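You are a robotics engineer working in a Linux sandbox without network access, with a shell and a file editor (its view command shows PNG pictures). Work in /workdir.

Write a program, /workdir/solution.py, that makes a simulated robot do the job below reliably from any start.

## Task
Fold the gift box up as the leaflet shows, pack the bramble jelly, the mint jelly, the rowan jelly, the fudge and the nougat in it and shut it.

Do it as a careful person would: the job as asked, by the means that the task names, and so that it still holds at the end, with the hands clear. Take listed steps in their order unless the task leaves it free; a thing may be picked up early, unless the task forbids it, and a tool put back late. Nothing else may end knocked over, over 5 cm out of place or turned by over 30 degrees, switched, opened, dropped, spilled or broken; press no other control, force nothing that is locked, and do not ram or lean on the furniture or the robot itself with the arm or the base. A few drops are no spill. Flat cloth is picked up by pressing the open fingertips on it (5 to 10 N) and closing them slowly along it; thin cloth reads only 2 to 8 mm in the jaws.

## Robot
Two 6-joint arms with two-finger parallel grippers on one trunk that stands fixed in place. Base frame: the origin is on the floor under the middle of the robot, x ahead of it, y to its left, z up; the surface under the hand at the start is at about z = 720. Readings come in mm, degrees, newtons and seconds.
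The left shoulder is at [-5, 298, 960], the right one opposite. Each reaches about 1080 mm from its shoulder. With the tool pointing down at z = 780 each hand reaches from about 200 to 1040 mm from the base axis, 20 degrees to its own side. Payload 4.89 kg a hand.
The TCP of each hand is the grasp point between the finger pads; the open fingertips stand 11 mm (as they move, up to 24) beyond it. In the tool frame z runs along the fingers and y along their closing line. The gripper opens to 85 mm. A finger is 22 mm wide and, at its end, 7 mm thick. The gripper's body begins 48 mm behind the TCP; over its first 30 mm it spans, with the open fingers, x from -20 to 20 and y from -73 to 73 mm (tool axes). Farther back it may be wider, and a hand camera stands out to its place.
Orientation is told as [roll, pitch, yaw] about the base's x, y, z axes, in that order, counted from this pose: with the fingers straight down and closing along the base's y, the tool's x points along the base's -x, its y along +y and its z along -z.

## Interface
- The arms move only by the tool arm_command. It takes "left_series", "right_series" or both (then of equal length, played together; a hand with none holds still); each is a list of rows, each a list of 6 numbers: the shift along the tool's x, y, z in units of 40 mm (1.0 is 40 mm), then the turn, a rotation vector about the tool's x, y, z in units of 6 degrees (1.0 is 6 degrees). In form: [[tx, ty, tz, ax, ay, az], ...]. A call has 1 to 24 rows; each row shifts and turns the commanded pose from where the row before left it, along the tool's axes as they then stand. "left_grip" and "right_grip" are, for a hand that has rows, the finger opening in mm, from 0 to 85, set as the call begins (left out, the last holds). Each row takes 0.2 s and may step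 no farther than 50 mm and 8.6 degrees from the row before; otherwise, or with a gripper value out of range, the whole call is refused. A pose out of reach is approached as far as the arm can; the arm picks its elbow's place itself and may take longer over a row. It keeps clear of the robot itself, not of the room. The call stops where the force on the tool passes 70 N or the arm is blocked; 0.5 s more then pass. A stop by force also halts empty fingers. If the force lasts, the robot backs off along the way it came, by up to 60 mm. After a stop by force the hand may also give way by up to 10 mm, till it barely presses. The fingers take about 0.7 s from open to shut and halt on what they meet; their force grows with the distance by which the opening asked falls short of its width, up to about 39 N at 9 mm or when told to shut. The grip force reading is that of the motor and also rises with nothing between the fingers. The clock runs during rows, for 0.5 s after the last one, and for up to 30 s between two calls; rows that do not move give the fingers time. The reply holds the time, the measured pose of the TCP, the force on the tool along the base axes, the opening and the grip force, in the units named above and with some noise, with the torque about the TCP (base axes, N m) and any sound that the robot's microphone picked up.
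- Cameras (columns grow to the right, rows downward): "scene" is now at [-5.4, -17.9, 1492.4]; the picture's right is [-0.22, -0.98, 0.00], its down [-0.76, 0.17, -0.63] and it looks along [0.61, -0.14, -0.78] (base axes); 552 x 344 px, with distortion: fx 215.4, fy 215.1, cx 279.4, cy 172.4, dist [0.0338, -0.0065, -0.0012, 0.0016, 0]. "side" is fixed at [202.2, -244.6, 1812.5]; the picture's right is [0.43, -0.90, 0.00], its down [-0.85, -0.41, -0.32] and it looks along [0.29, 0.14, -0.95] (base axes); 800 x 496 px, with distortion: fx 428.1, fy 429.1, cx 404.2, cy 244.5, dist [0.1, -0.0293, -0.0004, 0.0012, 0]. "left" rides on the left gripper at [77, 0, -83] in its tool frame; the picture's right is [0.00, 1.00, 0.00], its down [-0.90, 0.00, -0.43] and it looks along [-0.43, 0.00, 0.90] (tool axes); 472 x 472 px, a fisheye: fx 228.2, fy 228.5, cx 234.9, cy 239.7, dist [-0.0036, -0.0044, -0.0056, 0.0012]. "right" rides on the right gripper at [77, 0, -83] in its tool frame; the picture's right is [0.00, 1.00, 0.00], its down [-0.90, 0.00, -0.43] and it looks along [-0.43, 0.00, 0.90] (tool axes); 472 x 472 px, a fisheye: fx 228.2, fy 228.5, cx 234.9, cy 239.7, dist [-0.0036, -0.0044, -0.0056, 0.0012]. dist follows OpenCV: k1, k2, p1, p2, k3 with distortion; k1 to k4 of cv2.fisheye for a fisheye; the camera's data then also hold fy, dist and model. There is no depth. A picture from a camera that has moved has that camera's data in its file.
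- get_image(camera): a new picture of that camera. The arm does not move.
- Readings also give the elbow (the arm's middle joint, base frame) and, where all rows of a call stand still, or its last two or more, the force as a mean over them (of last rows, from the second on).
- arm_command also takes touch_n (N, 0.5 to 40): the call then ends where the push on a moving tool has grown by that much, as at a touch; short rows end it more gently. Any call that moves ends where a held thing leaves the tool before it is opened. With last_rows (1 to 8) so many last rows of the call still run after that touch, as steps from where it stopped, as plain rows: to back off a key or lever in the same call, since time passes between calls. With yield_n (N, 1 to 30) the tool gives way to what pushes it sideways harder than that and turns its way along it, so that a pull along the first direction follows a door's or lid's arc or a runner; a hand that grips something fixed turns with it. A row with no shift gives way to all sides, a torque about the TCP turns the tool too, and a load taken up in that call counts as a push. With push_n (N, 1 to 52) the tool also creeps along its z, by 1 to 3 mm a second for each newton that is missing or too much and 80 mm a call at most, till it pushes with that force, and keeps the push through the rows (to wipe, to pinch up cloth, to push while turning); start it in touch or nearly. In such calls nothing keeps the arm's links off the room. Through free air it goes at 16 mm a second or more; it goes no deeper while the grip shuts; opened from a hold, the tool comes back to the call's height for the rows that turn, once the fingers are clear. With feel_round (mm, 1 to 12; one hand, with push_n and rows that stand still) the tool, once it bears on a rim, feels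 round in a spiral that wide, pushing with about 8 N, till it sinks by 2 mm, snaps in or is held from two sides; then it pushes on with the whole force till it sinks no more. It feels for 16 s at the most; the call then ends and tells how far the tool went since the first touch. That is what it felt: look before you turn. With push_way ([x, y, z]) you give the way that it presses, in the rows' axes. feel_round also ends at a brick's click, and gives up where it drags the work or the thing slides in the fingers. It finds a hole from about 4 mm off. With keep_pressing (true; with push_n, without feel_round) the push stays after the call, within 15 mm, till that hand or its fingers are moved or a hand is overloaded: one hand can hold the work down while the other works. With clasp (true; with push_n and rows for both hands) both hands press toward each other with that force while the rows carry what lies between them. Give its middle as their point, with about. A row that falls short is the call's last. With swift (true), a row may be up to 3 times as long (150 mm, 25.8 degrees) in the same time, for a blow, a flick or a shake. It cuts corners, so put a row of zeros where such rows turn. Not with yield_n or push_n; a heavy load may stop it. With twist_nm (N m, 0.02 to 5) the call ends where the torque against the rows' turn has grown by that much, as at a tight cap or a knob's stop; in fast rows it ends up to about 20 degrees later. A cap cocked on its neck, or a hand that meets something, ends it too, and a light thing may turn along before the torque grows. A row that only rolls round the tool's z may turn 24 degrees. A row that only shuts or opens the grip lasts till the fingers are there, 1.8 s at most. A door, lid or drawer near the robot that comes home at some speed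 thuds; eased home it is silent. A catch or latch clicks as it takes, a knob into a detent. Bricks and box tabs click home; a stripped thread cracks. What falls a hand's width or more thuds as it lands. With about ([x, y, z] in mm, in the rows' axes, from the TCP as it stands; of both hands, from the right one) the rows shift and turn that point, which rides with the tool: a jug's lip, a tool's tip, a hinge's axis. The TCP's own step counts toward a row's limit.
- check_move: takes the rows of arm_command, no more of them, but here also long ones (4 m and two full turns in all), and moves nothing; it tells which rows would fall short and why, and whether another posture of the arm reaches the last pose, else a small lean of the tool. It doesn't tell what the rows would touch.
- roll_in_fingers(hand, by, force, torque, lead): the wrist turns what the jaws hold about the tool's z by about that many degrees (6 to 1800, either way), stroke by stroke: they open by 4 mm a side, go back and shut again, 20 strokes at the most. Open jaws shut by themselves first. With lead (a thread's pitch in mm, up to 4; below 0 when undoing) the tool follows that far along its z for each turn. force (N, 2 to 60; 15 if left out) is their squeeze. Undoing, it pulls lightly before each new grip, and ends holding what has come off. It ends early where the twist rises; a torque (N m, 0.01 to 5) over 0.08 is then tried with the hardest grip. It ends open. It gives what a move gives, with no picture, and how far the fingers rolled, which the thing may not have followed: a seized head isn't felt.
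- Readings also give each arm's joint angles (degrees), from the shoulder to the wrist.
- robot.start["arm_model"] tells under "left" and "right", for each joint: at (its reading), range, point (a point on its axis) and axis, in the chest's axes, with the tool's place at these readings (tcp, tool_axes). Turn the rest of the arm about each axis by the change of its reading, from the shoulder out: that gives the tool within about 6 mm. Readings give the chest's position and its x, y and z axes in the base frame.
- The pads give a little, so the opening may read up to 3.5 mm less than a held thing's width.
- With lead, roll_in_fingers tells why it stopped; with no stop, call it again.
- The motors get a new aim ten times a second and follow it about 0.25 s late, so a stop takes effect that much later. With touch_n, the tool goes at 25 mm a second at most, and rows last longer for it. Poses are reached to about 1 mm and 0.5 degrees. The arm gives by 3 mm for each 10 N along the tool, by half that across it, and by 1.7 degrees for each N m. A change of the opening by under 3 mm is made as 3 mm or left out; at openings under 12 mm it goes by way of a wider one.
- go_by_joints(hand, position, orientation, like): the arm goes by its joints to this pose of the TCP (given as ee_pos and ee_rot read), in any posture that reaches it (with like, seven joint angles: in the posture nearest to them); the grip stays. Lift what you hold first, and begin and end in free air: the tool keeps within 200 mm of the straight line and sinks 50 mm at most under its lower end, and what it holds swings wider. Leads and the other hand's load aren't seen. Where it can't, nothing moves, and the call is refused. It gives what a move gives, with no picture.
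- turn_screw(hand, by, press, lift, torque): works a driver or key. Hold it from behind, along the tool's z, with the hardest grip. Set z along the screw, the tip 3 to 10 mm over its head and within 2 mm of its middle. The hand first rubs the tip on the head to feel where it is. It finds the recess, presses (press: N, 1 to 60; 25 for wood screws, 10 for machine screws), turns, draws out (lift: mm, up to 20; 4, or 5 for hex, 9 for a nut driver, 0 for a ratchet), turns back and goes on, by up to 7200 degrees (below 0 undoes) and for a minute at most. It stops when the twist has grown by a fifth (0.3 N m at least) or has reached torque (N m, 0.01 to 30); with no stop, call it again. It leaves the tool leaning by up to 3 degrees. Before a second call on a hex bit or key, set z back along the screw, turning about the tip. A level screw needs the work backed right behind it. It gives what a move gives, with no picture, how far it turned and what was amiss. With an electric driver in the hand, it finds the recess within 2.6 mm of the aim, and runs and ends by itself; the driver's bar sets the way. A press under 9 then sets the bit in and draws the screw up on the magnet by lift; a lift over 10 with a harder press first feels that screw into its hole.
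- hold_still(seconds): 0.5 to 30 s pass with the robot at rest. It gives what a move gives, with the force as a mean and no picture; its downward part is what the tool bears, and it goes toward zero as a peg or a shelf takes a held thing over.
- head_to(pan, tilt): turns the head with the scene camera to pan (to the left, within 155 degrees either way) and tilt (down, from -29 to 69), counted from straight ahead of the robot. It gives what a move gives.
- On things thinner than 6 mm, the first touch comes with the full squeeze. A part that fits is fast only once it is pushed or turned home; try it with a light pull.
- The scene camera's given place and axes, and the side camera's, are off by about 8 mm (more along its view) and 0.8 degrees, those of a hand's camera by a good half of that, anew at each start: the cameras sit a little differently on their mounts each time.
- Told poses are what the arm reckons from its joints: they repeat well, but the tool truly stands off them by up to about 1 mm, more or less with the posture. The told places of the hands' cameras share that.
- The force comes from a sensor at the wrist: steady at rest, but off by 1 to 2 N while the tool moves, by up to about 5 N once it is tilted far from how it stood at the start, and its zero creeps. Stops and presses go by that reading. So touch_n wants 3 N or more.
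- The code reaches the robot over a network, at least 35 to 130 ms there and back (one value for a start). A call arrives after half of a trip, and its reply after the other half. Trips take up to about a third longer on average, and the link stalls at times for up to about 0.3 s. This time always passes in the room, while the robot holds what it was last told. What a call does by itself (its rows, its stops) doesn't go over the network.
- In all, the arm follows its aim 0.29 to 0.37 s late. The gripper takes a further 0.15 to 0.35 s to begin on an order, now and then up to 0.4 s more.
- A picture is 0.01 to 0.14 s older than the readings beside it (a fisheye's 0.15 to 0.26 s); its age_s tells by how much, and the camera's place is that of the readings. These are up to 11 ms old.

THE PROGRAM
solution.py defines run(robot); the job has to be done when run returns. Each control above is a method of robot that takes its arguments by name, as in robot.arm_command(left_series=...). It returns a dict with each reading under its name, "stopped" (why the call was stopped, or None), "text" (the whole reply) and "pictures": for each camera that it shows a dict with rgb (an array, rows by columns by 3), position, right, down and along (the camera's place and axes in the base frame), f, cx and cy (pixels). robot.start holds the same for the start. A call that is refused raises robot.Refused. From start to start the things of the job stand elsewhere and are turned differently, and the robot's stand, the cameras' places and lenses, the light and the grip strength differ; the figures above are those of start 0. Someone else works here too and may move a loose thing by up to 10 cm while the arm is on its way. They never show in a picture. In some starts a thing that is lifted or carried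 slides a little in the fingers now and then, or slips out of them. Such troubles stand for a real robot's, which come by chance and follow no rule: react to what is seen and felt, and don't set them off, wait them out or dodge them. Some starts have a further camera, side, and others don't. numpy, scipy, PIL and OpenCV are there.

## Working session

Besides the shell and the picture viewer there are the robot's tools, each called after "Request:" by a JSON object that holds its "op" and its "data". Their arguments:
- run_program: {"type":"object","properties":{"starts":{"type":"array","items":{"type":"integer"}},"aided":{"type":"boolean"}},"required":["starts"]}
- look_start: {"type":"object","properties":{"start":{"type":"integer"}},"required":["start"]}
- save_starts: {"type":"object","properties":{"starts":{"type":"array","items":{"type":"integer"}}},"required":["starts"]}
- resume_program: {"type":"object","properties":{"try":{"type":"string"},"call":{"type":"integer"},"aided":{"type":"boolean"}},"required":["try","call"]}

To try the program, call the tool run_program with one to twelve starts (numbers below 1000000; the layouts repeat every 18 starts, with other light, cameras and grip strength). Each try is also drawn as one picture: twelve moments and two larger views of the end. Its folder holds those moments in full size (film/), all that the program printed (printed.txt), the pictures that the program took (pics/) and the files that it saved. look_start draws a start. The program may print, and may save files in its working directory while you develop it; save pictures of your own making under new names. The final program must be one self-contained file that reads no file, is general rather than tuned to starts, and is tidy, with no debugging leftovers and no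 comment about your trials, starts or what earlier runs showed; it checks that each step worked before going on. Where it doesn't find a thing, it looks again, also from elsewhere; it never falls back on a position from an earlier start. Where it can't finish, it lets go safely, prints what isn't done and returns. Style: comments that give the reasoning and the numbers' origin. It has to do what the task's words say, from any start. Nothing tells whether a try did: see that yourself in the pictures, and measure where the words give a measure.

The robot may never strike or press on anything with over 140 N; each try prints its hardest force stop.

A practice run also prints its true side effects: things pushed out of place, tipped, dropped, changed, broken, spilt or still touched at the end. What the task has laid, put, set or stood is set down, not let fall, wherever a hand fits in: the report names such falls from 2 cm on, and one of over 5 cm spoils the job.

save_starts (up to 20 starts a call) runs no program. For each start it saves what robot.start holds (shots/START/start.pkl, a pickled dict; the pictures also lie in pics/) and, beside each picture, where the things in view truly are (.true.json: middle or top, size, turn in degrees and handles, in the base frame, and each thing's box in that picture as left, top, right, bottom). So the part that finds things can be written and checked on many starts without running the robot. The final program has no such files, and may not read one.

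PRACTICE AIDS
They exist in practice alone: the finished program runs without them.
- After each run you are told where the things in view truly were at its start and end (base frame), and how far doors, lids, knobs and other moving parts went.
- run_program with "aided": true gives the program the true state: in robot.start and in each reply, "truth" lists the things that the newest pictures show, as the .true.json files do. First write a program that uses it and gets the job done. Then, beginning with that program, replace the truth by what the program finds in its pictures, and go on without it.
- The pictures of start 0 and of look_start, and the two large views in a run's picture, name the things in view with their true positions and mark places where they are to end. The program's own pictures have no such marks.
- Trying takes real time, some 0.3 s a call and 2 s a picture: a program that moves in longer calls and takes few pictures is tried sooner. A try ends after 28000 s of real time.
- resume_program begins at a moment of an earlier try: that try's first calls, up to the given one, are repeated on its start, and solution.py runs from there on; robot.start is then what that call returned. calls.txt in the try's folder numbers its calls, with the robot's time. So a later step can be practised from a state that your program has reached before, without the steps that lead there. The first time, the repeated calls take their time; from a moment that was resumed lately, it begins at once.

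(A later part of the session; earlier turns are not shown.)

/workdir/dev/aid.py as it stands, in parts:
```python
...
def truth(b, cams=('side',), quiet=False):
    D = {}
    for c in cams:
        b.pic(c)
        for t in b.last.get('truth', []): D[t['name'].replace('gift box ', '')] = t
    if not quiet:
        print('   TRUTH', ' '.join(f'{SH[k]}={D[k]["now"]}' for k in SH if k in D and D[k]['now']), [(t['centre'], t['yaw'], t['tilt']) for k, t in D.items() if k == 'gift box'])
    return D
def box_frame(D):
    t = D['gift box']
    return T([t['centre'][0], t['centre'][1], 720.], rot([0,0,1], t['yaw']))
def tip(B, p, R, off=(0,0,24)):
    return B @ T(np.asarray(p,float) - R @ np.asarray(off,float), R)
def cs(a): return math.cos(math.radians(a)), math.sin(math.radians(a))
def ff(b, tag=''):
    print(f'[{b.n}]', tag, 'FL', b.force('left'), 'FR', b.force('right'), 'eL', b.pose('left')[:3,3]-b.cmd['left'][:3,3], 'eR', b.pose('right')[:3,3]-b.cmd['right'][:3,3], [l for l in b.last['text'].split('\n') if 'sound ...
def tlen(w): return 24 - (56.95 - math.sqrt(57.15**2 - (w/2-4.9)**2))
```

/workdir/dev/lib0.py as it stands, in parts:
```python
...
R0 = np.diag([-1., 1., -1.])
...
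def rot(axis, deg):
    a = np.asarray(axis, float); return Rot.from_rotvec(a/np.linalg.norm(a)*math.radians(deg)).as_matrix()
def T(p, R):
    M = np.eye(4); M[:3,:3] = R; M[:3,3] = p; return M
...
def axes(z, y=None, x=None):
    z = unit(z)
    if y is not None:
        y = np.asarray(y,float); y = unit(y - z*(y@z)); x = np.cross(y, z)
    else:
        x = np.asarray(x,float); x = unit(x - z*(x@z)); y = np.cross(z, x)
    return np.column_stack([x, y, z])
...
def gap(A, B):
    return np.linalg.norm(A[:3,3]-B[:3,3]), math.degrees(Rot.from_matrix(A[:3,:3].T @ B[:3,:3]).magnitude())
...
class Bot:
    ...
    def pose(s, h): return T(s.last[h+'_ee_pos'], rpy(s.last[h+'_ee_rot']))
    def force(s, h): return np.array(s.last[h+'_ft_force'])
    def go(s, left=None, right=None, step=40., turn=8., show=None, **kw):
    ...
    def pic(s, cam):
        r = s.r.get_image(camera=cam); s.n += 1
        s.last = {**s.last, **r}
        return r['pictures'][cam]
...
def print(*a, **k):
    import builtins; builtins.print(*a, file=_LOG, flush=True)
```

```bash
cd /workdir; cat > dev/e2.py <<'EOF'
def run(robot):
    b = Bot(robot)
    D = truth(b); B = box_frame(D)
    RL = rot([1,0,0], -35) @ R0
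    Ry = rot([0,0,1],90)@R0   # tool y along -x
    w=85; off=(0,42.5,tlen(85))
    def Rr(al): return rot([0,1,0],-al)@Ry
    w=0; off=(0,-7,24)
    b.go(left=tip(B,[-10,30,100],RL), right=tip(B,[-155,0,100],Rr(0),off), left_grip=0, right_grip=w)
    b.go(left=tip(B,[-10,30,15],RL), right=tip(B,[-155,0,10],Rr(0),off))
    b.go(left=tip(B,[-10,30,-7],RL), right=tip(B,[-153,0,-1],Rr(0),off), step=3); ff(b,'press table')
    B = box_frame(truth(b,('right',)))
    push=7; r=51.3-push
    b.go(right=[tip(B,[-96.5-r,0,-1],Rr(0),off)]*3+[tip(B,[-96.5-r,0,z],Rr(0),off) for z in (1,3,4,4)], step=2); ff(b,'nudge')
    truth(b,('right',))
    b.go(right=[tip(B,[-152,0,4],Rr(0),off),tip(B,[-152,0,-1],Rr(0),off)], step=2); ff(b,'back')
    B = box_frame(truth(b,('right',)))
    b.go(right=[tip(B,[-96.5-r,0,-1],Rr(0),off)]*3, step=2); ff(b,'push')
    for aa in ((2,4,6,8,10),(12,14,16,18,20),(22,24,26,28,30),(32,34,36,38,40)):
        b.go(right=[tip(B,[-96.5-r*cs(a)[0],0,-1+51*cs(a)[1]*(1 if a<30 else 0.9)],Rr(max(0,a-8)),off) for a in aa]); ff(b,aa)
        D=truth(b,('right',))
    for x,z in ((-120,20),(-135,15),(-105,25),(-130,20),(-98,35),(-125,30),(-85,35),(-115,30),(-70,30),(-110,30),(-62,18),(-110,20)):
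        b.go(right=tip(B,[x,0,z],Rr(32),off), step=4); ff(b,(x,z))
        truth(b,('right',))
EOF
cat dev/lib0.py dev/aid.py dev/e2.py > solution.py
```

```text
(no output)
```

Request:
{"op": "run_program", "data": {"starts": [13], "aided": true}}

```text
start 13: the program ran to its end; ended at 56 s after 42 calls; force stops 0; side effects: gift box is still touched; picture: runs/006_start13/film.png
truly, at the start (base frame, mm): gift box middle [712.0, -84.0, 721.0], turned -2.0 degrees; bramble jelly middle [566.0, -392.0, 741.0], turned 47.0 degrees; gift box inside top [712.0, -83.0, 723.0], turned -2.0 degrees; mint jelly middle [852.0, -454.0, 741.0], turned -39.0 degrees; rowan jelly middle [759.0, -348.0, 741.0], turned 115.0 degrees; fudge middle [606.0, 310.0, 732.0], turned -125.0 degrees; nougat middle [900.0, 342.0, 732.0], turned 74.0 degrees; gift box left lid wing middle [608.0, 142.0, 721.0], turned to 0.0 degrees (shut 90.0, open 0.0); gift box left back ear middle [594.0, 31.0, 721.0], turned to 0.0 degrees (shut 90.0, open 0.0); gift box lid middle [720.0, 135.0, 721.0], turned to 0.0 degrees (shut 90.0, open 0.0); gift box back wall middle [716.0, 28.0, 721.0], turned to -0.0 degrees (shut 90.0, open 0.0); gift box left side middle [590.0, -80.0, 721.0], turned to 0.0 degrees (shut 90.0, open 0.0); gift box left front ear middle [586.0, -193.0, 721.0], turned to -0.0 degrees (shut 90.0, open 0.0); gift box inner wall middle [706.0, -254.0, 721.0], turned to -0.0 degrees (shut 90.0, open 0.0); gift box lid flap middle [723.0, 237.0, 721.0], turned to 0.0 degrees (shut 90.0, open 0.0); gift box wall top middle [707.0, -226.0, 721.0], turned to -0.0 degrees (shut 90.0, open 0.0)
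truly, at the end (base frame, mm): gift box middle [716.0, -84.0, 721.0], turned -1.0 degrees; bramble jelly middle [566.0, -392.0, 741.0], turned 47.0 degrees; gift box inside top [716.0, -83.0, 723.0], turned -1.0 degrees; mint jelly middle [852.0, -454.0, 741.0], turned -39.0 degrees; rowan jelly middle [759.0, -348.0, 741.0], turned 115.0 degrees; fudge middle [606.0, 310.0, 732.0], turned -125.0 degrees; nougat middle [900.0, 342.0, 732.0], turned 74.0 degrees; gift box left side middle [593.0, -81.0, 723.0], turned to 3.4 degrees (shut 90.0, open 0.0); gift box back wall middle [718.0, 28.0, 721.0], turned to 0.0 degrees (shut 90.0, open 0.0); gift box left back ear middle [596.0, 30.0, 723.0], turned to 0.0 degrees (shut 90.0, open 0.0); gift box left front ear middle [591.0, -194.0, 723.0], turned to 0.0 degrees (shut 90.0, open 0.0); gift box right side middle [838.0, -88.0, 722.0], turned to 0.0 degrees (shut 90.0, open 0.0); gift box right back ear middle [840.0, 24.0, 722.0], turned to 0.0 degrees (shut 90.0, open 0.0); gift box front wall middle [713.0, -197.0, 722.0], turned to 0.0 degrees (shut 90.0, open 0.0); gift box lid middle [721.0, 135.0, 721.0], turned to -0.0 degrees (shut 90.0, open 0.0); gift box wall top middle [712.0, -226.0, 722.0], turned to -0.0 degrees (shut 90.0, open 0.0)
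truly, parts that move: gift box left lid wing turns from 90 (shut) to 0 (open) degrees: 0 at the start, 0 to 0 on the way, 0 at the end; gift box left back ear turns from 90 (shut) to 0 (open) degrees: 0 at the start, 0 to 0 on the way, 0 at the end; gift box lid turns from 90 (shut) to 0 (open) degrees: 0 at the start, 0 to 0 on the way, -0 at the end; gift box back wall turns from 90 (shut) to 0 (open) degrees: -0 at the start, -0 to -0 on the way, 0 at the end; gift box left side turns from 90 (shut) to 0 (open) degrees: 0 at the start, 0 to 15.8 on the way, 3.4 at the end; gift box left front ear turns from 90 (shut) to 0 (open) degrees: -0 at the start, -0 to -0 on the way, 0 at the end; gift box inner wall turns from 90 (shut) to 0 (open) degrees: -0 at the start, -0 to -0 on the way, -0 at the end; gift box lid flap turns from 90 (shut) to 0 (open) degrees: 0 at the start, 0 to 0 on the way, 0 at the end
```

```bash
cd /workdir; d=$(ls -d runs/* | tail -1); echo $d; cat $d/log.txt
```

```text
runs/006_start13
   TRUTH  [([712.0, -84.0, 721.0], -2.0, 0)]
[4] press table FL [-7.8  3.6 27.1] FR [-0.7 -0.3  2.2] eL [ 0.3 -0.2 11.4] eR [0.1 0.2 1. ] []
   TRUTH  [([712.0, -85.0, 721.0], -2.0, 0)]
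[6] nudge FL [-3.4  3.2 26.1] FR [-6.   0.1 -0.9] eL [ 2.   0.  11.7] eR [-2.8  0.3 -1.3] []
   TRUTH LS=3.2 [([714.0, -84.0, 721.0], -2.0, 0)]
[8] back FL [-3.2  3.  26.1] FR [-0.4  0.   2.8] eL [ 2.1  0.  11.7] eR [-0.4  0.5  0.7] []
   TRUTH LS=1.1 [([714.0, -84.0, 721.0], -2.0, 0)]
[10] push FL [-1.9  2.6 25.4] FR [-10.7  -1.    5.5] eL [ 2.2 -0.1 11.7] eR [-4.4  0.1  1. ] []
[11] (2, 4, 6, 8, 10) FL [-0.5  2.7 25.2] FR [-9.2 -0.1 -1.6] eL [ 2.6  0.1 11.5] eR [-3.3 -0.1 -1.9] []
   TRUTH LS=7.8 [([715.0, -84.0, 721.0], -2.0, 0)]
[13] (12, 14, 16, 18, 20) FL [ 0.7  2.5 25. ] FR [-8.5 -0.1 -2.9] eL [ 2.9  0.1 11.5] eR [-3.5 -0.  -2.3] []
   TRUTH LS=15.8 [([715.0, -84.0, 721.0], -1.0, 0)]
[15] (22, 24, 26, 28, 30) FL [ 0.8  2.7 25.3] FR [ 0.1 -0.4 -0.3] eL [ 3.1  0.1 11.5] eR [-0.4  0.3 -0.1] []
   TRUTH LS=3.4 [([716.0, -84.0, 721.0], -1.0, 0)]
[17] (32, 34, 36, 38, 40) FL [ 0.8  2.6 25.2] FR [ 0.6 -0.8 -0.5] eL [ 3.1  0.1 11.5] eR [-0.2  0.4 -0. ] []
   TRUTH LS=3.4 [([716.0, -84.0, 721.0], -1.0, 0)]
[19] (-120, 20) FL [ 0.5  2.4 25.5] FR [ 0.4 -0.9  0.2] eL [ 3.1  0.1 11.5] eR [-0.2  0.3 -0.2] []
   TRUTH LS=3.4 [([716.0, -84.0, 721.0], -1.0, 0)]
[21] (-135, 15) FL [ 0.6  2.3 25.1] FR [ 0.9 -1.1  0.4] eL [ 3.   0.1 11.5] eR [ 0.2  0.5 -0.5] []
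   TRUTH LS=3.4 [([716.0, -84.0, 721.0], -1.0, 0)]
[23] (-105, 25) FL [ 0.5  2.4 25.2] FR [ 0.5 -0.6 -0.5] eL [ 3.   0.  11.5] eR [-0.6  0.5 -0.3] []
   TRUTH LS=3.4 [([716.0, -84.0, 721.0], -1.0, 0)]
[25] (-130, 20) FL [ 0.5  2.4 25.3] FR [ 0.9 -0.8  0.2] eL [ 3.   0.  11.5] eR [-0.6  0.5 -0. ] []
   TRUTH LS=3.4 [([716.0, -84.0, 721.0], -1.0, 0)]
[27] (-98, 35) FL [ 0.5  2.4 25.3] FR [ 0.1 -1.3 -0.4] eL [ 3.   0.  11.5] eR [-1.2  1.1 -0.1] []
   TRUTH LS=3.4 [([716.0, -84.0, 721.0], -1.0, 0)]
[29] (-125, 30) FL [ 0.2  2.5 25.4] FR [ 1.  -1.1 -0.2] eL [ 3.   0.  11.5] eR [-0.2  0.5 -0.7] []
   TRUTH LS=3.4 [([716.0, -84.0, 721.0], -1.0, 0)]
[31] (-85, 35) FL [ 0.4  2.5 25.5] FR [-0.1 -1.2  0.3] eL [ 3.   0.  11.5] eR [-0.4  0.8 -0.5] []
   TRUTH LS=3.4 [([716.0, -84.0, 721.0], -1.0, 0)]
[33] (-115, 30) FL [ 0.2  2.3 25.2] FR [ 1.  -1.  -0.7] eL [ 3.   0.  11.5] eR [-0.5 -0.2  0.4] []
   TRUTH LS=3.4 [([716.0, -84.0, 721.0], -1.0, 0)]
[35] (-70, 30) FL [ 0.2  2.3 25.6] FR [ 0.4 -1.1 -0.2] eL [ 3.   0.  11.5] eR [-0.6  0.   0.5] []
   TRUTH LS=3.4 [([716.0, -84.0, 721.0], -1.0, 0)]
[37] (-110, 30) FL [ 0.2  2.4 25.2] FR [ 0.5 -0.5 -0.2] eL [ 3.   0.  11.5] eR [-0.1  0.1  0.1] []
   TRUTH LS=3.4 [([716.0, -84.0, 721.0], -1.0, 0)]
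[39] (-62, 18) FL [ 0.   2.1 25.4] FR [ 0.3 -0.9 -0.1] eL [ 2.9  0.  11.5] eR [-0.9  0.4  0.4] []
   TRUTH LS=3.4 [([716.0, -84.0, 721.0], -1.0, 0)]
[41] (-110, 20) FL [ 0.6  2.2 25.1] FR [ 0.7 -0.9  0. ] eL [ 2.9  0.  11.5] eR [-0.7  0.5  0.8] []
   TRUTH LS=3.4 [([716.0, -84.0, 721.0], -1.0, 0)]
```

```bash
cd /workdir; cat > dev/e2.py <<'EOF'
def run(robot):
    b = Bot(robot)
    D = truth(b); B = box_frame(D)
    RL = rot([1,0,0], -35) @ R0
    Ry = rot([0,0,1],90)@R0   # tool y along -x
    def Rr(al): return rot([0,1,0],-al)@Ry
    w=0; off=(0,-7,24)
    b.go(left=tip(B,[-10,30,100],RL), right=tip(B,[-155,0,100],Rr(0),off), left_grip=0, right_grip=w)
    b.go(left=tip(B,[-10,30,15],RL), right=tip(B,[-155,0,10],Rr(0),off))
    b.go(left=tip(B,[-10,30,-7],RL), right=tip(B,[-153,0,-1],Rr(0),off), step=3); ff(b,'press table')
    B = box_frame(truth(b,('right',)))
    push=7; r=51.3-push
    b.go(right=[tip(B,[-96.5-r,0,-1],Rr(0),off)]*3+[tip(B,[-96.5-r,0,z],Rr(0),off) for z in (1,3,4,4)], step=2); ff(b,'nudge')
    b.go(right=[tip(B,[-152,0,4],Rr(0),off),tip(B,[-152,0,-1],Rr(0),off)], step=2); ff(b,'back')
    B = box_frame(truth(b,('right',)))
    b.go(right=[tip(B,[-96.5-r,0,-1],Rr(0),off)]*3, step=2); ff(b,'push')
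    b.go(right=[tip(B,[-96.5-r,0,z],Rr(al),off) for z,al in ((2,0),(4,5),(6,12),(7.5,20),(9,28),(10,35))]); ff(b,'lean')
    D=truth(b,('right',))
    for x,z in ((-138,11),(-135,12),(-130,12),(-120,15),(-135,15),(-105,22),(-130,20),(-98,35),(-125,30),(-85,35),(-115,30),(-70,30),(-110,30),(-62,18),(-110,20)):
        b.go(right=tip(B,[x,0,z],Rr(35),off), step=4); ff(b,(x,z))
        D=truth(b,('right',))
        if D['left side']['now']<3: break
EOF
cat dev/lib0.py dev/aid.py dev/e2.py > solution.py
```

```text
(no output)
```

Request:
{"op": "run_program", "data": {"starts": [13], "aided": true}}

```text
start 13: the program ran to its end; ended at 22 s after 17 calls; force stops 0; side effects: gift box is still touched; picture: runs/007_start13/film.png
truly, at the start (base frame, mm): gift box middle [712.0, -84.0, 721.0], turned -2.0 degrees; bramble jelly middle [566.0, -392.0, 741.0], turned 47.0 degrees; gift box inside top [712.0, -83.0, 723.0], turned -2.0 degrees; mint jelly middle [852.0, -454.0, 741.0], turned -39.0 degrees; rowan jelly middle [759.0, -348.0, 741.0], turned 115.0 degrees; fudge middle [606.0, 310.0, 732.0], turned -125.0 degrees; nougat middle [900.0, 342.0, 732.0], turned 74.0 degrees; gift box left lid wing middle [608.0, 142.0, 721.0], turned to 0.0 degrees (shut 90.0, open 0.0); gift box left back ear middle [594.0, 31.0, 721.0], turned to 0.0 degrees (shut 90.0, open 0.0); gift box lid middle [720.0, 135.0, 721.0], turned to 0.0 degrees (shut 90.0, open 0.0); gift box back wall middle [716.0, 28.0, 721.0], turned to -0.0 degrees (shut 90.0, open 0.0); gift box left side middle [590.0, -80.0, 721.0], turned to 0.0 degrees (shut 90.0, open 0.0); gift box left front ear middle [586.0, -193.0, 721.0], turned to -0.0 degrees (shut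 90.0, open 0.0); gift box inner wall middle [706.0, -254.0, 721.0], turned to -0.0 degrees (shut 90.0, open 0.0); gift box lid flap middle [723.0, 237.0, 721.0], turned to 0.0 degrees (shut 90.0, open 0.0); gift box wall top middle [707.0, -226.0, 721.0], turned to -0.0 degrees (shut 90.0, open 0.0)
truly, at the end (base frame, mm): gift box middle [719.0, -84.0, 721.0], turned -1.0 degrees; bramble jelly middle [566.0, -392.0, 741.0], turned 47.0 degrees; gift box inside top [719.0, -82.0, 723.0], turned -1.0 degrees; mint jelly middle [852.0, -454.0, 741.0], turned -39.0 degrees; rowan jelly middle [759.0, -348.0, 741.0], turned 115.0 degrees; fudge middle [606.0, 310.0, 732.0], turned -125.0 degrees; nougat middle [900.0, 342.0, 732.0], turned 74.0 degrees; gift box left side middle [597.0, -81.0, 722.0], turned to 0.5 degrees (shut 90.0, open 0.0); gift box back wall middle [721.0, 29.0, 722.0], turned to 0.0 degrees (shut 90.0, open 0.0); gift box left back ear middle [599.0, 30.0, 722.0], turned to 0.0 degrees (shut 90.0, open 0.0); gift box left front ear middle [595.0, -194.0, 722.0], turned to 0.0 degrees (shut 90.0, open 0.0); gift box right side middle [841.0, -86.0, 722.0], turned to 0.0 degrees (shut 90.0, open 0.0); gift box right back ear middle [843.0, 26.0, 722.0], turned to 0.1 degrees (shut 90.0, open 0.0); gift box front wall middle [717.0, -196.0, 722.0], turned to 0.0 degrees (shut 90.0, open 0.0); gift box lid middle [723.0, 136.0, 722.0], turned to -0.0 degrees (shut 90.0, open 0.0); gift box wall top middle [717.0, -225.0, 722.0], turned to -0.0 degrees (shut 90.0, open 0.0)
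truly, parts that move: gift box left lid wing turns from 90 (shut) to 0 (open) degrees: 0 at the start, 0 to 0 on the way, 0 at the end; gift box left back ear turns from 90 (shut) to 0 (open) degrees: 0 at the start, 0 to 0 on the way, 0 at the end; gift box lid turns from 90 (shut) to 0 (open) degrees: 0 at the start, 0 to 0 on the way, -0 at the end; gift box back wall turns from 90 (shut) to 0 (open) degrees: -0 at the start, -0 to -0 on the way, 0 at the end; gift box left side turns from 90 (shut) to 0 (open) degrees: 0 at the start, 0 to 8.5 on the way, 0.5 at the end; gift box left front ear turns from 90 (shut) to 0 (open) degrees: -0 at the start, -0 to -0 on the way, 0 at the end; gift box inner wall turns from 90 (shut) to 0 (open) degrees: -0 at the start, -0 to -0 on the way, -0 at the end; gift box lid flap turns from 90 (shut) to 0 (open) degrees: 0 at the start, 0 to 0 on the way, 0 at the end
```

```bash
cd /workdir; d=$(ls -d runs/* | tail -1); echo $d; cat $d/log.txt
```

```text
runs/007_start13
   TRUTH  [([712.0, -84.0, 721.0], -2.0, 0)]
[4] press table FL [-7.4  3.6 26.9] FR [-1.3 -0.2  3.4] eL [ 0.4 -0.1 11.6] eR [-0.1  0.1  0.7] []
   TRUTH  [([712.0, -85.0, 721.0], -2.0, 0)]
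[6] nudge FL [-3.5  3.4 25.8] FR [-6.2  0.1 -0.9] eL [ 2.   0.  11.6] eR [-3.1  0.2 -1.3] []
[7] back FL [-3.3  3.3 25.8] FR [-0.1 -0.7  3. ] eL [ 2.1  0.  11.6] eR [-0.9 -0.1  0.9] []
   TRUTH LS=1.0 [([714.0, -84.0, 721.0], -2.0, 0)]
[9] push FL [-2.3  3.2 25.3] FR [-11.2  -3.1   5.7] eL [ 2.2  0.  11.6] eR [-4.6 -0.2  1. ] []
[10] lean FL [ 1.7  3.5 25. ] FR [-2.4 -0.4 -1. ] eL [ 3.6  0.8 11.5] eR [-1.6  0.1 -1.4] []
   TRUTH LS=6.7 [([716.0, -84.0, 721.0], -2.0, 0)]
[12] (-138, 11) FL [ 2.   3.5 24.6] FR [-7.1 -0.5 -1.9] eL [ 3.6  0.7 11.5] eR [-4.   0.2 -1.6] []
   TRUTH LS=7.6 [([716.0, -84.0, 721.0], -2.0, 0)]
[14] (-135, 12) FL [ 3.7  3.1 24.2] FR [-12.6  -1.   -0.7] eL [ 4.1  0.7 11.5] eR [-5.4 -0.1 -1.6] []
   TRUTH LS=8.5 [([717.0, -84.0, 721.0], -1.0, 0)]
[16] (-130, 12) FL [ 5.9  3.4 24.6] FR [ 0.1 -0.9 -0.1] eL [ 5.2  1.1 11.7] eR [-0.6 -0.1 -0.6] []
   TRUTH LS=0.5 RBE=0.1 [([719.0, -84.0, 721.0], -1.0, 0)]
```

```bash
cd /workdir; cat > dev/e3.py <<'EOF'
def run(robot):
    b = Bot(robot)
    B = T([640,-500,720],np.eye(3))
    for w,ax,angs in ((0,[1,0,0],(0,5,10,20,30,45,55,-20,-45)),(0,[0,1,0],(5,10,20,35,50)),(40,[1,0,0],(0,5,10,20,35,50)),(85,[1,0,0],(0,5,10,20,35,50))):
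        for a in angs:
            R=rot(ax,a)@R0; c,s=cs(abs(a))
            h=(w/2+7) if ax[0] else 11
            pred=tlen(w)*c+h*s
            b.go(right=B@T([0,0,pred+25],R), right_grip=w)
            b.go(right=B@T([0,0,pred+5],R))
            f0=b.force('right')[2]
            out=[]
            for d in (-2.5,-4.5,-7):
                b.go(right=[B@T([0,0,pred+d],R)], step=2)
                P=b.pose('right'); out.append((round(P[2,3]-720-pred,2), round(b.force('right')[2]-f0,1), round(gap(P,b.cmd['right'])[1],1), b.last['right_grip_width']))
            print(w,ax,a,'pred %.1f'%pred,[tuple(float(v) for v in o) for o in out])
            b.go(right=B@T([0,0,pred+25],R))
    b.go(right=B@T([0,100,120],R0), right_grip=0)
    R=axes([0,-0.5,-0.86],x=[0,-0.86,0.5])
    for p in ([0,215,85],):
        b.go(left=B@T([0,300,200],axes([0,-1,-0.6],x=[0,-0.6,1])))
        b.pic('left')
EOF
cat dev/lib0.py dev/aid.py dev/e3.py > solution.py
```

```text
(no output)
```

Request:
{"op": "run_program", "data": {"starts": [4], "aided": true}}

```text
start 4: the program ran to its end; ended at 178 s after 159 calls; force stops 0; side effects: none; picture: runs/008_start4/film.png
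truly, at the start (base frame, mm): gift box middle [756.0, 79.0, 721.0], turned 28.0 degrees; bramble jelly middle [683.0, -218.0, 741.0], turned 133.0 degrees; gift box inside top [755.0, 81.0, 723.0], turned 28.0 degrees; mint jelly middle [634.0, -147.0, 741.0], turned 102.0 degrees; rowan jelly middle [956.0, -177.0, 741.0], turned 61.0 degrees; fudge middle [807.0, 467.0, 732.0], turned -3.0 degrees; nougat middle [1008.0, 534.0, 732.0], turned -124.0 degrees; gift box lid flap middle [603.0, 362.0, 721.0], turned to 0.0 degrees (shut 90.0, open 0.0); gift box lid middle [652.0, 272.0, 721.0], turned to -0.0 degrees (shut 90.0, open 0.0); gift box left lid wing middle [552.0, 222.0, 721.0], turned to 0.0 degrees (shut 90.0, open 0.0); gift box right lid wing middle [749.0, 328.0, 721.0], turned to 0.0 degrees (shut 90.0, open 0.0); gift box back wall middle [703.0, 178.0, 721.0], turned to -0.0 degrees (shut 90.0, open 0.0); gift box left back ear middle [596.0, 120.0, 721.0], turned to 0.0 degrees (shut 90.0, open 0.0); gift box left front ear middle [703.0, -78.0, 721.0], turned to -0.0 degrees (shut 90.0, open 0.0); gift box right back ear middle [810.0, 236.0, 721.0], turned to 0.0 degrees (shut 90.0, open 0.0); gift box left side middle [649.0, 21.0, 721.0], turned to 0.0 degrees (shut 90.0, open 0.0)
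truly, at the end (base frame, mm): gift box middle [756.0, 79.0, 721.0], turned 28.0 degrees; bramble jelly middle [683.0, -218.0, 741.0], turned 133.0 degrees; gift box inside top [755.0, 81.0, 723.0], turned 28.0 degrees; mint jelly middle [634.0, -147.0, 741.0], turned 102.0 degrees; rowan jelly middle [956.0, -177.0, 741.0], turned 61.0 degrees; fudge middle [807.0, 467.0, 732.0], turned -3.0 degrees; nougat middle [1008.0, 534.0, 732.0], turned -124.0 degrees; gift box left front ear middle [703.0, -78.0, 721.0], turned to -0.0 degrees (shut 90.0, open 0.0); gift box left side middle [649.0, 21.0, 721.0], turned to 0.0 degrees (shut 90.0, open 0.0); gift box inner wall middle [837.0, -70.0, 721.0], turned to -0.0 degrees (shut 90.0, open 0.0); gift box wall top middle [823.0, -45.0, 721.0], turned to -0.0 degrees (shut 90.0, open 0.0); gift box front wall middle [810.0, -19.0, 721.0], turned to -0.0 degrees (shut 90.0, open 0.0); gift box left back ear middle [596.0, 120.0, 721.0], turned to 0.0 degrees (shut 90.0, open 0.0); gift box right front ear middle [917.0, 38.0, 721.0], turned to -0.0 degrees (shut 90.0, open 0.0); gift box back wall middle [703.0, 178.0, 721.0], turned to -0.0 degrees (shut 90.0, open 0.0)
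truly, parts that move: gift box lid flap turns from 90 (shut) to 0 (open) degrees: 0 at the start, 0 to 0 on the way, 0 at the end; gift box lid turns from 90 (shut) to 0 (open) degrees: -0 at the start, -0 to -0 on the way, -0 at the end; gift box left lid wing turns from 90 (shut) to 0 (open) degrees: 0 at the start, 0 to 0 on the way, 0 at the end; gift box right lid wing turns from 90 (shut) to 0 (open) degrees: 0 at the start, 0 to 0 on the way, 0 at the end; gift box back wall turns from 90 (shut) to 0 (open) degrees: -0 at the start, -0 to -0 on the way, -0 at the end; gift box left back ear turns from 90 (shut) to 0 (open) degrees: 0 at the start, 0 to 0 on the way, 0 at the end; gift box left front ear turns from 90 (shut) to 0 (open) degrees: -0 at the start, -0 to -0 on the way, -0 at the end; gift box right back ear turns from 90 (shut) to 0 (open) degrees: 0 at the start, 0 to 0 on the way, 0 at the end
```

```bash
cd /workdir; d=$(ls -d runs/* | tail -1); echo $d; cat $d/log.txt
```

```text
runs/008_start4
0 [1, 0, 0] 0 pred 24.0 [(0.31, 7.2, 0.1, 0.0), (0.31, 12.3, 0.1, 0.0), (0.31, 17.0, 0.1, 0.0)]
0 [1, 0, 0] 5 pred 24.5 [(-0.11, 7.5, 0.3, 0.0), (-0.11, 12.1, 0.3, 0.0), (-0.11, 17.3, 0.3, 0.0)]
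0 [1, 0, 0] 10 pred 24.8 [(-0.24, 6.0, 0.2, 0.0), (-0.24, 11.0, 0.2, 0.0), (-0.34, 18.2, 0.2, 0.0)]
0 [1, 0, 0] 20 pred 24.9 [(-0.44, 5.4, 0.2, 0.0), (-0.44, 9.6, 0.2, 0.0), (-0.54, 14.7, 0.2, 0.0)]
0 [1, 0, 0] 30 pred 24.3 [(-1.08, 2.4, 0.2, 0.0), (-1.18, 7.5, 0.2, 0.0), (-1.18, 15.1, 0.3, 0.0)]
0 [1, 0, 0] 45 pred 21.9 [(-1.31, 2.7, 0.2, 0.0), (-1.31, 9.9, 0.4, 0.0), (-1.41, 15.3, 0.3, 0.0)]
0 [1, 0, 0] 55 pred 19.5 [(-0.19, 7.9, 0.1, 0.0), (-0.29, 13.8, 0.2, 0.0), (-0.29, 23.0, 0.4, 0.0)]
0 [1, 0, 0] -20 pred 24.9 [(-0.54, 5.0, 0.3, 0.0), (-0.64, 10.4, 0.4, 0.0), (-0.64, 15.6, 0.3, 0.0)]
0 [1, 0, 0] -45 pred 21.9 [(-1.31, 2.9, 0.2, 0.0), (-1.31, 7.9, 0.2, 0.0), (-1.41, 15.2, 0.4, 0.0)]
0 [0, 1, 0] 5 pred 24.9 [(0.44, 7.7, 0.2, 0.0), (0.34, 12.4, 0.2, 0.0), (0.34, 17.3, 0.2, 0.0)]
0 [0, 1, 0] 10 pred 25.5 [(0.36, 5.0, 0.1, 0.0), (0.36, 12.0, 0.2, 0.0), (0.36, 16.7, 0.2, 0.0)]
0 [0, 1, 0] 20 pred 26.3 [(0.29, 5.9, 0.2, 0.0), (0.29, 13.2, 0.2, 0.0), (0.29, 18.6, 0.3, 0.0)]
0 [0, 1, 0] 35 pred 26.0 [(0.34, 7.6, 0.2, 0.0), (0.34, 14.8, 0.3, 0.0), (0.24, 20.1, 0.3, 0.0)]
0 [0, 1, 0] 50 pred 23.8 [(0.55, 6.7, 0.3, 0.0), (0.45, 11.6, 0.3, 0.0), (0.35, 19.8, 0.5, 0.0)]
40 [1, 0, 0] 0 pred 22.2 [(0.93, 6.6, 0.1, 40.0), (0.83, 11.4, 0.1, 40.3), (0.73, 16.3, 0.1, 41.2)]
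40 [1, 0, 0] 5 pred 24.4 [(0.46, 6.2, 0.2, 40.3), (0.06, 10.5, 0.4, 40.9), (-0.84, 14.7, 0.7, 41.9)]
40 [1, 0, 0] 10 pred 26.5 [(0.18, 4.8, 0.2, 40.0), (-0.22, 8.4, 0.5, 40.9), (-1.12, 12.6, 0.8, 41.5)]
40 [1, 0, 0] 20 pred 30.1 [(-0.37, 5.1, 0.2, 40.0), (-1.17, 8.2, 0.5, 40.9), (-2.07, 10.9, 0.7, 41.5)]
40 [1, 0, 0] 35 pred 33.6 [(-0.95, 3.4, 0.1, 40.0), (-1.95, 4.4, 0.2, 40.3), (-4.85, 4.1, 0.2, 41.2)]
40 [1, 0, 0] 50 pred 34.9 [(-0.83, 3.4, 0.1, 40.0), (-1.93, 5.7, 0.1, 40.3), (-4.73, 4.6, 0.1, 41.2)]
85 [1, 0, 0] 0 pred 10.1 [(1.31, 7.1, 0.1, 85.6), (1.31, 11.8, 0.2, 85.6), (1.31, 19.1, 0.1, 85.6)]
85 [1, 0, 0] 5 pred 14.4 [(0.54, 6.7, 0.5, 85.6), (0.04, 9.2, 0.8, 85.6), (-1.16, 12.0, 1.2, 85.9)]
85 [1, 0, 0] 10 pred 18.5 [(0.37, 4.8, 0.3, 85.6), (-0.83, 6.9, 0.6, 85.9), (-1.73, 10.6, 0.9, 86.5)]
85 [1, 0, 0] 20 pred 26.4 [(-0.41, 3.3, 0.2, 85.6), (-0.91, 5.9, 0.4, 85.9), (-2.81, 6.3, 0.6, 86.5)]
85 [1, 0, 0] 35 pred 36.7 [(-0.96, 1.5, 0.2, 85.6), (-2.66, 1.5, 0.4, 85.9), (-4.66, 2.2, 0.4, 86.5)]
85 [1, 0, 0] 50 pred 44.4 [(-0.4, 2.7, 0.3, 85.6), (-2.3, 2.2, 0.5, 85.9), (-4.6, 4.4, 0.5, 85.9)]
```

```bash
cd /workdir; cat >> dev/aid.py <<'EOF'
def tlen(w): return 24.3 - (56.78 - math.sqrt(57.15**2 - (w/2-6.5)**2))
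EOF
cat > dev/e2.py <<'EOF'
def run(robot):
    b = Bot(robot)
    D = truth(b); B = box_frame(D)
    RL = rot([1,0,0], -35) @ R0
    Ry = rot([0,0,1],90)@R0   # tool y along -x
    def Rr(al): return rot([0,1,0],-al)@Ry
    w=85; off=(0,42.8,11.4); Y=-15
    b.go(left=tip(B,[-10,45,100],RL), right=tip(B,[-155,Y,100],Rr(3),off), left_grip=0, right_grip=w)
    b.go(left=tip(B,[-10,45,15],RL), right=tip(B,[-155,Y,10],Rr(3),off))
    b.go(left=tip(B,[-10,45,-7],RL), right=tip(B,[-153,Y,-0.5],Rr(3),off), step=3); ff(b,'press table')
    B = box_frame(truth(b,('right',)))
    push=6; r=51.3-push
    b.go(right=[tip(B,[-96.5-r,Y,-0.5],Rr(3),off)]*3, step=2); ff(b,'push')
    b.go(right=[tip(B,[-96.5-r,Y,z],Rr(al),off) for z,al in ((2,3),(4,8),(6,15),(7.5,23),(8.5,30),(9,38))]); ff(b,'lean')
    D=truth(b,('right',))
    for x,z in ((-138,9),(-135,9),(-130,9),(-120,10),(-145,8),(-110,15),(-140,10),(-98,22),(-135,15),(-90,35),(-125,20),(-75,35),(-120,30),(-62,22),(-115,20)):
        b.go(right=tip(B,[x,Y,z],Rr(38),off), step=4); ff(b,(x,z))
        D=truth(b,('right',))
        if D['left side']['now']<3: break
EOF
cat dev/lib0.py dev/aid.py dev/e2.py > solution.py
```

```text
(no output)
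```

Request:
{"op": "run_program", "data": {"starts": [13], "aided": true}}

```text
start 13: the program ran to its end; ended at 13 s after 10 calls; force stops 0; side effects: gift box is still touched; picture: runs/009_start13/film.png
truly, at the start (base frame, mm): gift box middle [712.0, -84.0, 721.0], turned -2.0 degrees; bramble jelly middle [566.0, -392.0, 741.0], turned 47.0 degrees; gift box inside top [712.0, -83.0, 723.0], turned -2.0 degrees; mint jelly middle [852.0, -454.0, 741.0], turned -39.0 degrees; rowan jelly middle [759.0, -348.0, 741.0], turned 115.0 degrees; fudge middle [606.0, 310.0, 732.0], turned -125.0 degrees; nougat middle [900.0, 342.0, 732.0], turned 74.0 degrees; gift box left lid wing middle [608.0, 142.0, 721.0], turned to 0.0 degrees (shut 90.0, open 0.0); gift box left back ear middle [594.0, 31.0, 721.0], turned to 0.0 degrees (shut 90.0, open 0.0); gift box lid middle [720.0, 135.0, 721.0], turned to 0.0 degrees (shut 90.0, open 0.0); gift box back wall middle [716.0, 28.0, 721.0], turned to -0.0 degrees (shut 90.0, open 0.0); gift box left side middle [590.0, -80.0, 721.0], turned to 0.0 degrees (shut 90.0, open 0.0); gift box left front ear middle [586.0, -193.0, 721.0], turned to -0.0 degrees (shut 90.0, open 0.0); gift box inner wall middle [706.0, -254.0, 721.0], turned to -0.0 degrees (shut 90.0, open 0.0); gift box lid flap middle [723.0, 237.0, 721.0], turned to 0.0 degrees (shut 90.0, open 0.0); gift box wall top middle [707.0, -226.0, 721.0], turned to -0.0 degrees (shut 90.0, open 0.0)
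truly, at the end (base frame, mm): gift box middle [713.0, -85.0, 721.0], turned -2.0 degrees; bramble jelly middle [566.0, -392.0, 741.0], turned 47.0 degrees; gift box inside top [713.0, -83.0, 723.0], turned -2.0 degrees; mint jelly middle [852.0, -454.0, 741.0], turned -39.0 degrees; rowan jelly middle [759.0, -348.0, 741.0], turned 115.0 degrees; fudge middle [606.0, 310.0, 732.0], turned -125.0 degrees; nougat middle [900.0, 342.0, 732.0], turned 74.0 degrees; gift box left side middle [591.0, -80.0, 721.0], turned to 0.0 degrees (shut 90.0, open 0.0); gift box back wall middle [717.0, 28.0, 721.0], turned to 0.0 degrees (shut 90.0, open 0.0); gift box left front ear middle [587.0, -193.0, 722.0], turned to 0.0 degrees (shut 90.0, open 0.0); gift box left back ear middle [595.0, 31.0, 722.0], turned to 0.0 degrees (shut 90.0, open 0.0); gift box right back ear middle [839.0, 23.0, 722.0], turned to 0.0 degrees (shut 90.0, open 0.0); gift box right side middle [835.0, -89.0, 722.0], turned to 0.0 degrees (shut 90.0, open 0.0); gift box front wall middle [709.0, -197.0, 722.0], turned to 0.0 degrees (shut 90.0, open 0.0); gift box lid middle [721.0, 135.0, 722.0], turned to -0.0 degrees (shut 90.0, open 0.0); gift box wall top middle [708.0, -226.0, 722.0], turned to -0.0 degrees (shut 90.0, open 0.0)
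truly, parts that move: gift box left lid wing turns from 90 (shut) to 0 (open) degrees: 0 at the start, 0 to 0 on the way, 0 at the end; gift box left back ear turns from 90 (shut) to 0 (open) degrees: 0 at the start, 0 to 0 on the way, 0 at the end; gift box lid turns from 90 (shut) to 0 (open) degrees: 0 at the start, 0 to 0 on the way, -0 at the end; gift box back wall turns from 90 (shut) to 0 (open) degrees: -0 at the start, -0 to -0 on the way, 0 at the end; gift box left side turns from 90 (shut) to 0 (open) degrees: 0 at the start, 0 to 0 on the way, 0 at the end; gift box left front ear turns from 90 (shut) to 0 (open) degrees: -0 at the start, -0 to -0 on the way, 0 at the end; gift box inner wall turns from 90 (shut) to 0 (open) degrees: -0 at the start, -0 to -0 on the way, -0 at the end; gift box lid flap turns from 90 (shut) to 0 (open) degrees: 0 at the start, 0 to 0 on the way, 0 at the end
```

```bash
cd /workdir; d=$(ls -d runs/* | tail -1); echo $d; cat $d/log.txt
```

```text
runs/009_start13
   TRUTH  [([712.0, -84.0, 721.0], -2.0, 0)]
[4] press table FL [-8.1  2.9 26.6] FR [ 0.3 -0.1  0.5] eL [-0.2 -0.2 11.6] eR [0.2 0.1 0.9] []
   TRUTH  [([712.0, -85.0, 721.0], -2.0, 0)]
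[6] push FL [-6.8  2.7 26.2] FR [-3.9  0.5  5.8] eL [ 0.1 -0.2 11.6] eR [-1.   0.   2.2] []
[7] lean FL [-6.3  2.6 26.2] FR [ 0.9 -1.4 -0.6] eL [ 0.3 -0.2 11.6] eR [ 0.  -0.2  0.7] []
   TRUTH  [([713.0, -85.0, 721.0], -2.0, 0)]
[9] (-138, 9) FL [-6.1  2.5 26.2] FR [ 0.5 -0.9 -0.5] eL [ 0.7 -0.1 11.7] eR [-0.2 -0.1  1.1] []
   TRUTH  [([713.0, -85.0, 721.0], -2.0, 0)]
```

```bash
cd /workdir; cat >> dev/aid.py <<'EOF'
def tp(b, B, off, h='right'):
    return (np.linalg.inv(B) @ b.pose(h) @ np.r_[off,1])[:3]
EOF
cat > dev/e2.py <<'EOF'
def run(robot):
    b = Bot(robot)
    D = truth(b); B = box_frame(D)
    RL = rot([1,0,0], -35) @ R0
    Ry = rot([0,0,1],90)@R0   # tool y along -x
    def Rr(al): return rot([0,1,0],-al)@Ry
    Y=-15
    b.go(left=tip(B,[-10,45,100],RL), right=tip(B,[-155,Y,100],Rr(3)), left_grip=0)
    b.go(left=tip(B,[-10,45,15],RL))
    b.go(left=tip(B,[-10,45,-7],RL), step=3); ff(b,'press table')
    for w,al,z in ((85,3,-0.5),(85,3,-2),(70,5,-1),(40,8,-1),(20,12,-1)):
        off=(0,w/2,tlen(w))
        b.go(right=tip(B,[-153,Y,15],Rr(al),off), right_grip=w)
        B = box_frame(truth(b,('right',)))
        b.go(right=tip(B,[-152,Y,z],Rr(al),off), step=3)
        print('---',w,al,z)
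        for x in (-152,-150,-148.5,-147,-145.5,-144,-142.5,-141):
            b.go(right=tip(B,[x,Y,z],Rr(al),off)); print(x, tp(b,B,off), b.force('right'), b.force('left'), b.last['right_grip_width'])
        b.go(right=tip(B,[-152,Y,z+1],Rr(al),off))
EOF
cat dev/lib0.py dev/aid.py dev/e2.py > solution.py
```

```text
(no output)
```

Request:
{"op": "run_program", "data": {"starts": [13], "aided": true}}

```text
start 13: the program ran to its end; ended at 70 s after 64 calls; force stops 0; side effects: gift box is still touched; picture: runs/010_start13/film.png
truly, at the start (base frame, mm): gift box middle [712.0, -84.0, 721.0], turned -2.0 degrees; bramble jelly middle [566.0, -392.0, 741.0], turned 47.0 degrees; gift box inside top [712.0, -83.0, 723.0], turned -2.0 degrees; mint jelly middle [852.0, -454.0, 741.0], turned -39.0 degrees; rowan jelly middle [759.0, -348.0, 741.0], turned 115.0 degrees; fudge middle [606.0, 310.0, 732.0], turned -125.0 degrees; nougat middle [900.0, 342.0, 732.0], turned 74.0 degrees; gift box left lid wing middle [608.0, 142.0, 721.0], turned to 0.0 degrees (shut 90.0, open 0.0); gift box left back ear middle [594.0, 31.0, 721.0], turned to 0.0 degrees (shut 90.0, open 0.0); gift box lid middle [720.0, 135.0, 721.0], turned to 0.0 degrees (shut 90.0, open 0.0); gift box back wall middle [716.0, 28.0, 721.0], turned to -0.0 degrees (shut 90.0, open 0.0); gift box left side middle [590.0, -80.0, 721.0], turned to 0.0 degrees (shut 90.0, open 0.0); gift box left front ear middle [586.0, -193.0, 721.0], turned to -0.0 degrees (shut 90.0, open 0.0); gift box inner wall middle [706.0, -254.0, 721.0], turned to -0.0 degrees (shut 90.0, open 0.0); gift box lid flap middle [723.0, 237.0, 721.0], turned to 0.0 degrees (shut 90.0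, open 0.0); gift box wall top middle [707.0, -226.0, 721.0], turned to -0.0 degrees (shut 90.0, open 0.0)
truly, at the end (base frame, mm): gift box middle [716.0, -84.0, 721.0], turned -1.0 degrees; bramble jelly middle [566.0, -392.0, 741.0], turned 47.0 degrees; gift box inside top [716.0, -82.0, 723.0], turned -1.0 degrees; mint jelly middle [852.0, -454.0, 741.0], turned -39.0 degrees; rowan jelly middle [759.0, -348.0, 741.0], turned 115.0 degrees; fudge middle [606.0, 310.0, 732.0], turned -125.0 degrees; nougat middle [900.0, 342.0, 732.0], turned 74.0 degrees; gift box left side middle [594.0, -81.0, 721.0], turned to 0.0 degrees (shut 90.0, open 0.0); gift box back wall middle [719.0, 28.0, 721.0], turned to 0.0 degrees (shut 90.0, open 0.0); gift box left front ear middle [592.0, -194.0, 722.0], turned to 0.0 degrees (shut 90.0, open 0.0); gift box left back ear middle [597.0, 30.0, 722.0], turned to 0.0 degrees (shut 90.0, open 0.0); gift box right back ear middle [841.0, 25.0, 722.0], turned to 0.0 degrees (shut 90.0, open 0.0); gift box right side middle [838.0, -87.0, 722.0], turned to 0.0 degrees (shut 90.0, open 0.0); gift box lid middle [721.0, 135.0, 722.0], turned to -0.0 degrees (shut 90.0, open 0.0); gift box front wall middle [714.0, -196.0, 722.0], turned to -0.0 degrees (shut 90.0, open 0.0); gift box left lid wing middle [610.0, 141.0, 722.0], turned to 0.0 degrees (shut 90.0, open 0.0)
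truly, parts that move: gift box left lid wing turns from 90 (shut) to 0 (open) degrees: 0 at the start, 0 to 0 on the way, 0 at the end; gift box left back ear turns from 90 (shut) to 0 (open) degrees: 0 at the start, 0 to 0 on the way, 0 at the end; gift box lid turns from 90 (shut) to 0 (open) degrees: 0 at the start, 0 to 0 on the way, -0 at the end; gift box back wall turns from 90 (shut) to 0 (open) degrees: -0 at the start, -0 to -0 on the way, 0 at the end; gift box left side turns from 90 (shut) to 0 (open) degrees: 0 at the start, 0 to 0 on the way, 0 at the end; gift box left front ear turns from 90 (shut) to 0 (open) degrees: -0 at the start, -0 to -0 on the way, 0 at the end; gift box inner wall turns from 90 (shut) to 0 (open) degrees: -0 at the start, -0 to -0 on the way, -0 at the end; gift box lid flap turns from 90 (shut) to 0 (open) degrees: 0 at the start, 0 to 0 on the way, 0 at the end
```

```bash
cd /workdir; d=$(ls -d runs/* | tail -1); echo $d; cat $d/log.txt
```

```text
runs/010_start13
   TRUTH  [([712.0, -84.0, 721.0], -2.0, 0)]
[4] press table FL [-8.   3.  26.6] FR [ 0.3 -0.7  0.3] eL [ 0.   0.3 11.6] eR [-0.2 -0.5 -0.1] []
   TRUTH  [([712.0, -85.0, 721.0], -2.0, 0)]
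--- 85 3 -0.5
-152 [-151.9  -14.9   -0.9] [ 0.1 -0.7  0.5] [-6.8  2.3 26.7] 85.1
-150 [-150.4  -15.    -0.4] [ 0.  -0.7  0.1] [-6.4  2.6 26.6] 85.1
-148.5 [-148.3  -15.4   -0.6] [-0.3 -0.5  0.7] [-6.2  2.5 26.6] 85.1
-147 [-147.3  -15.    -0.3] [-0.1 -0.5  0.7] [-5.9  2.4 26.5] 85.1
-145.5 [-146.2  -14.9   -0.9] [-2.4 -0.1  1. ] [-5.8  2.3 26.5] 85.1
-144 [-145.9  -14.9   -0.9] [-4.1 -0.2  0.3] [-5.4  2.1 26.3] 85.1
-142.5 [-144.9  -15.1   -0.9] [-7.1 -0.5  1.2] [-3.   2.2 25.1] 85.1
-141 [-144.3  -15.4   -1. ] [-8.4 -1.   1.2] [-1.6  2.5 24.7] 85.5
   TRUTH  [([715.0, -84.0, 721.0], -2.0, 0)]
--- 85 3 -2
-152 [-152.3  -15.5   -1.1] [-0.5 -0.7  3.6] [-1.5  2.3 25. ] 85.1
-150 [-150.4  -15.2   -1.1] [-2.6 -0.4  4.3] [-1.7  2.2 24.8] 85.1
-148.5 [-149.2  -15.3   -1.1] [-2.8 -1.   4.3] [-1.4  2.3 24.8] 85.1
-147 [-148.1  -14.5   -0.9] [-2.6 -0.2  4.1] [-1.2  2.2 25. ] 85.1
-145.5 [-147.2  -14.9   -1. ] [-4.9 -0.4  4.9] [-1.3  2.4 25.1] 85.1
-144 [-147.1  -15.    -1. ] [-8.4  1.5  5.4] [-0.9  2.3 24.7] 85.5
-142.5 [-146.5  -15.    -1.1] [-12.   -1.3   4.7] [ 0.1  2.3 24.2] 85.5
-141 [-145.7  -15.1   -1.1] [-13.   -1.4   5.1] [ 1.4  2.2 23.5] 85.5
   TRUTH  [([716.0, -84.0, 721.0], -1.0, 0)]
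--- 70 5 -1
-152 [-152.1  -14.4   -0.7] [0.2 0.  2.9] [ 0.6  2.1 24.5] 70.3
-150 [-150.7  -14.5   -0.4] [-1.6  0.   2.3] [ 0.9  2.1 24.5] 70.7
-148.5 [-149.4  -14.5   -0.6] [-1.4 -0.6  2.8] [ 0.9  2.3 24.4] 70.7
-147 [-147.9  -15.    -0.6] [-1.6 -1.3  2.6] [ 0.8  1.9 24.4] 70.7
-145.5 [-146.8  -14.9   -0.8] [-3.  -0.7  2.5] [ 0.7  2.  24.5] 71.0
-144 [-146.2  -14.8   -1.1] [-6.4 -1.2  3.3] [ 1.1  1.8 24.2] 71.8
-142.5 [-145.8  -14.8   -1.3] [-8.8 -1.1  4.1] [ 1.3  2.1 24.3] 72.5
-141 [-145.7  -15.    -1.1] [-11.3  -1.4   2.9] [ 1.5  1.9 23.8] 72.9
   TRUTH  [([716.0, -84.0, 721.0], -1.0, 0)]
--- 40 8 -1
-152 [-152.3  -14.8   -0. ] [ 0.1 -1.   3.3] [ 1.   1.9 24.6] 40.3
-150 [-151.6  -14.8   -0.1] [-2.5 -0.9  5. ] [ 1.1  2.1 24.4] 40.7
-148.5 [-150.   -14.4   -0.2] [-3.2 -0.8  5.6] [ 1.2  1.9 24.4] 41.1
-147 [-148.2  -14.7   -0.1] [-3.2  0.4  5.6] [ 1.4  1.8 24.4] 41.1
-145.5 [-146.9  -14.3   -0.1] [-3.4 -0.7  5.5] [ 1.2  1.8 24.2] 41.1
-144 [-146.4  -14.8   -0.1] [-4.9 -1.2  6.3] [ 1.3  2.  24.3] 41.4
-142.5 [-145.8  -14.8   -0.3] [-9.4  0.8  6.4] [ 1.4  1.8 24. ] 42.2
-141 [-145.1  -14.6   -0.2] [-12.2   0.7   7.1] [ 1.9  1.7 23.9] 42.9
   TRUTH  [([716.0, -84.0, 721.0], -1.0, 0)]
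--- 20 12 -1
-152 [-151.9  -15.3    0.5] [-1.1 -0.7  4. ] [ 1.3  1.9 24.3] 20.4
-150 [-151.1  -14.9    0.6] [-2.7 -0.9  5. ] [ 1.4  2.2 24.4] 20.7
-148.5 [-149.4  -15.     0.6] [-2.9 -0.6  4.9] [ 1.5  2.  24.5] 20.7
-147 [-148.3  -14.9    0.3] [-3.3 -0.7  5.6] [ 1.5  1.9 24.4] 20.7
-145.5 [-146.8  -14.9    0.5] [-3.7 -0.4  5.4] [ 1.7  1.8 24.2] 20.7
-144 [-146.1  -15.     0.5] [-6.1 -1.   6.4] [ 1.6  1.8 24.1] 21.1
-142.5 [-145.9  -15.     0.5] [-7.8 -1.   6.1] [ 1.7  1.9 24. ] 21.5
-141 [-144.9  -14.8    0.9] [-12.9  -1.9   7. ] [ 2.  2. 24.] 22.6
```

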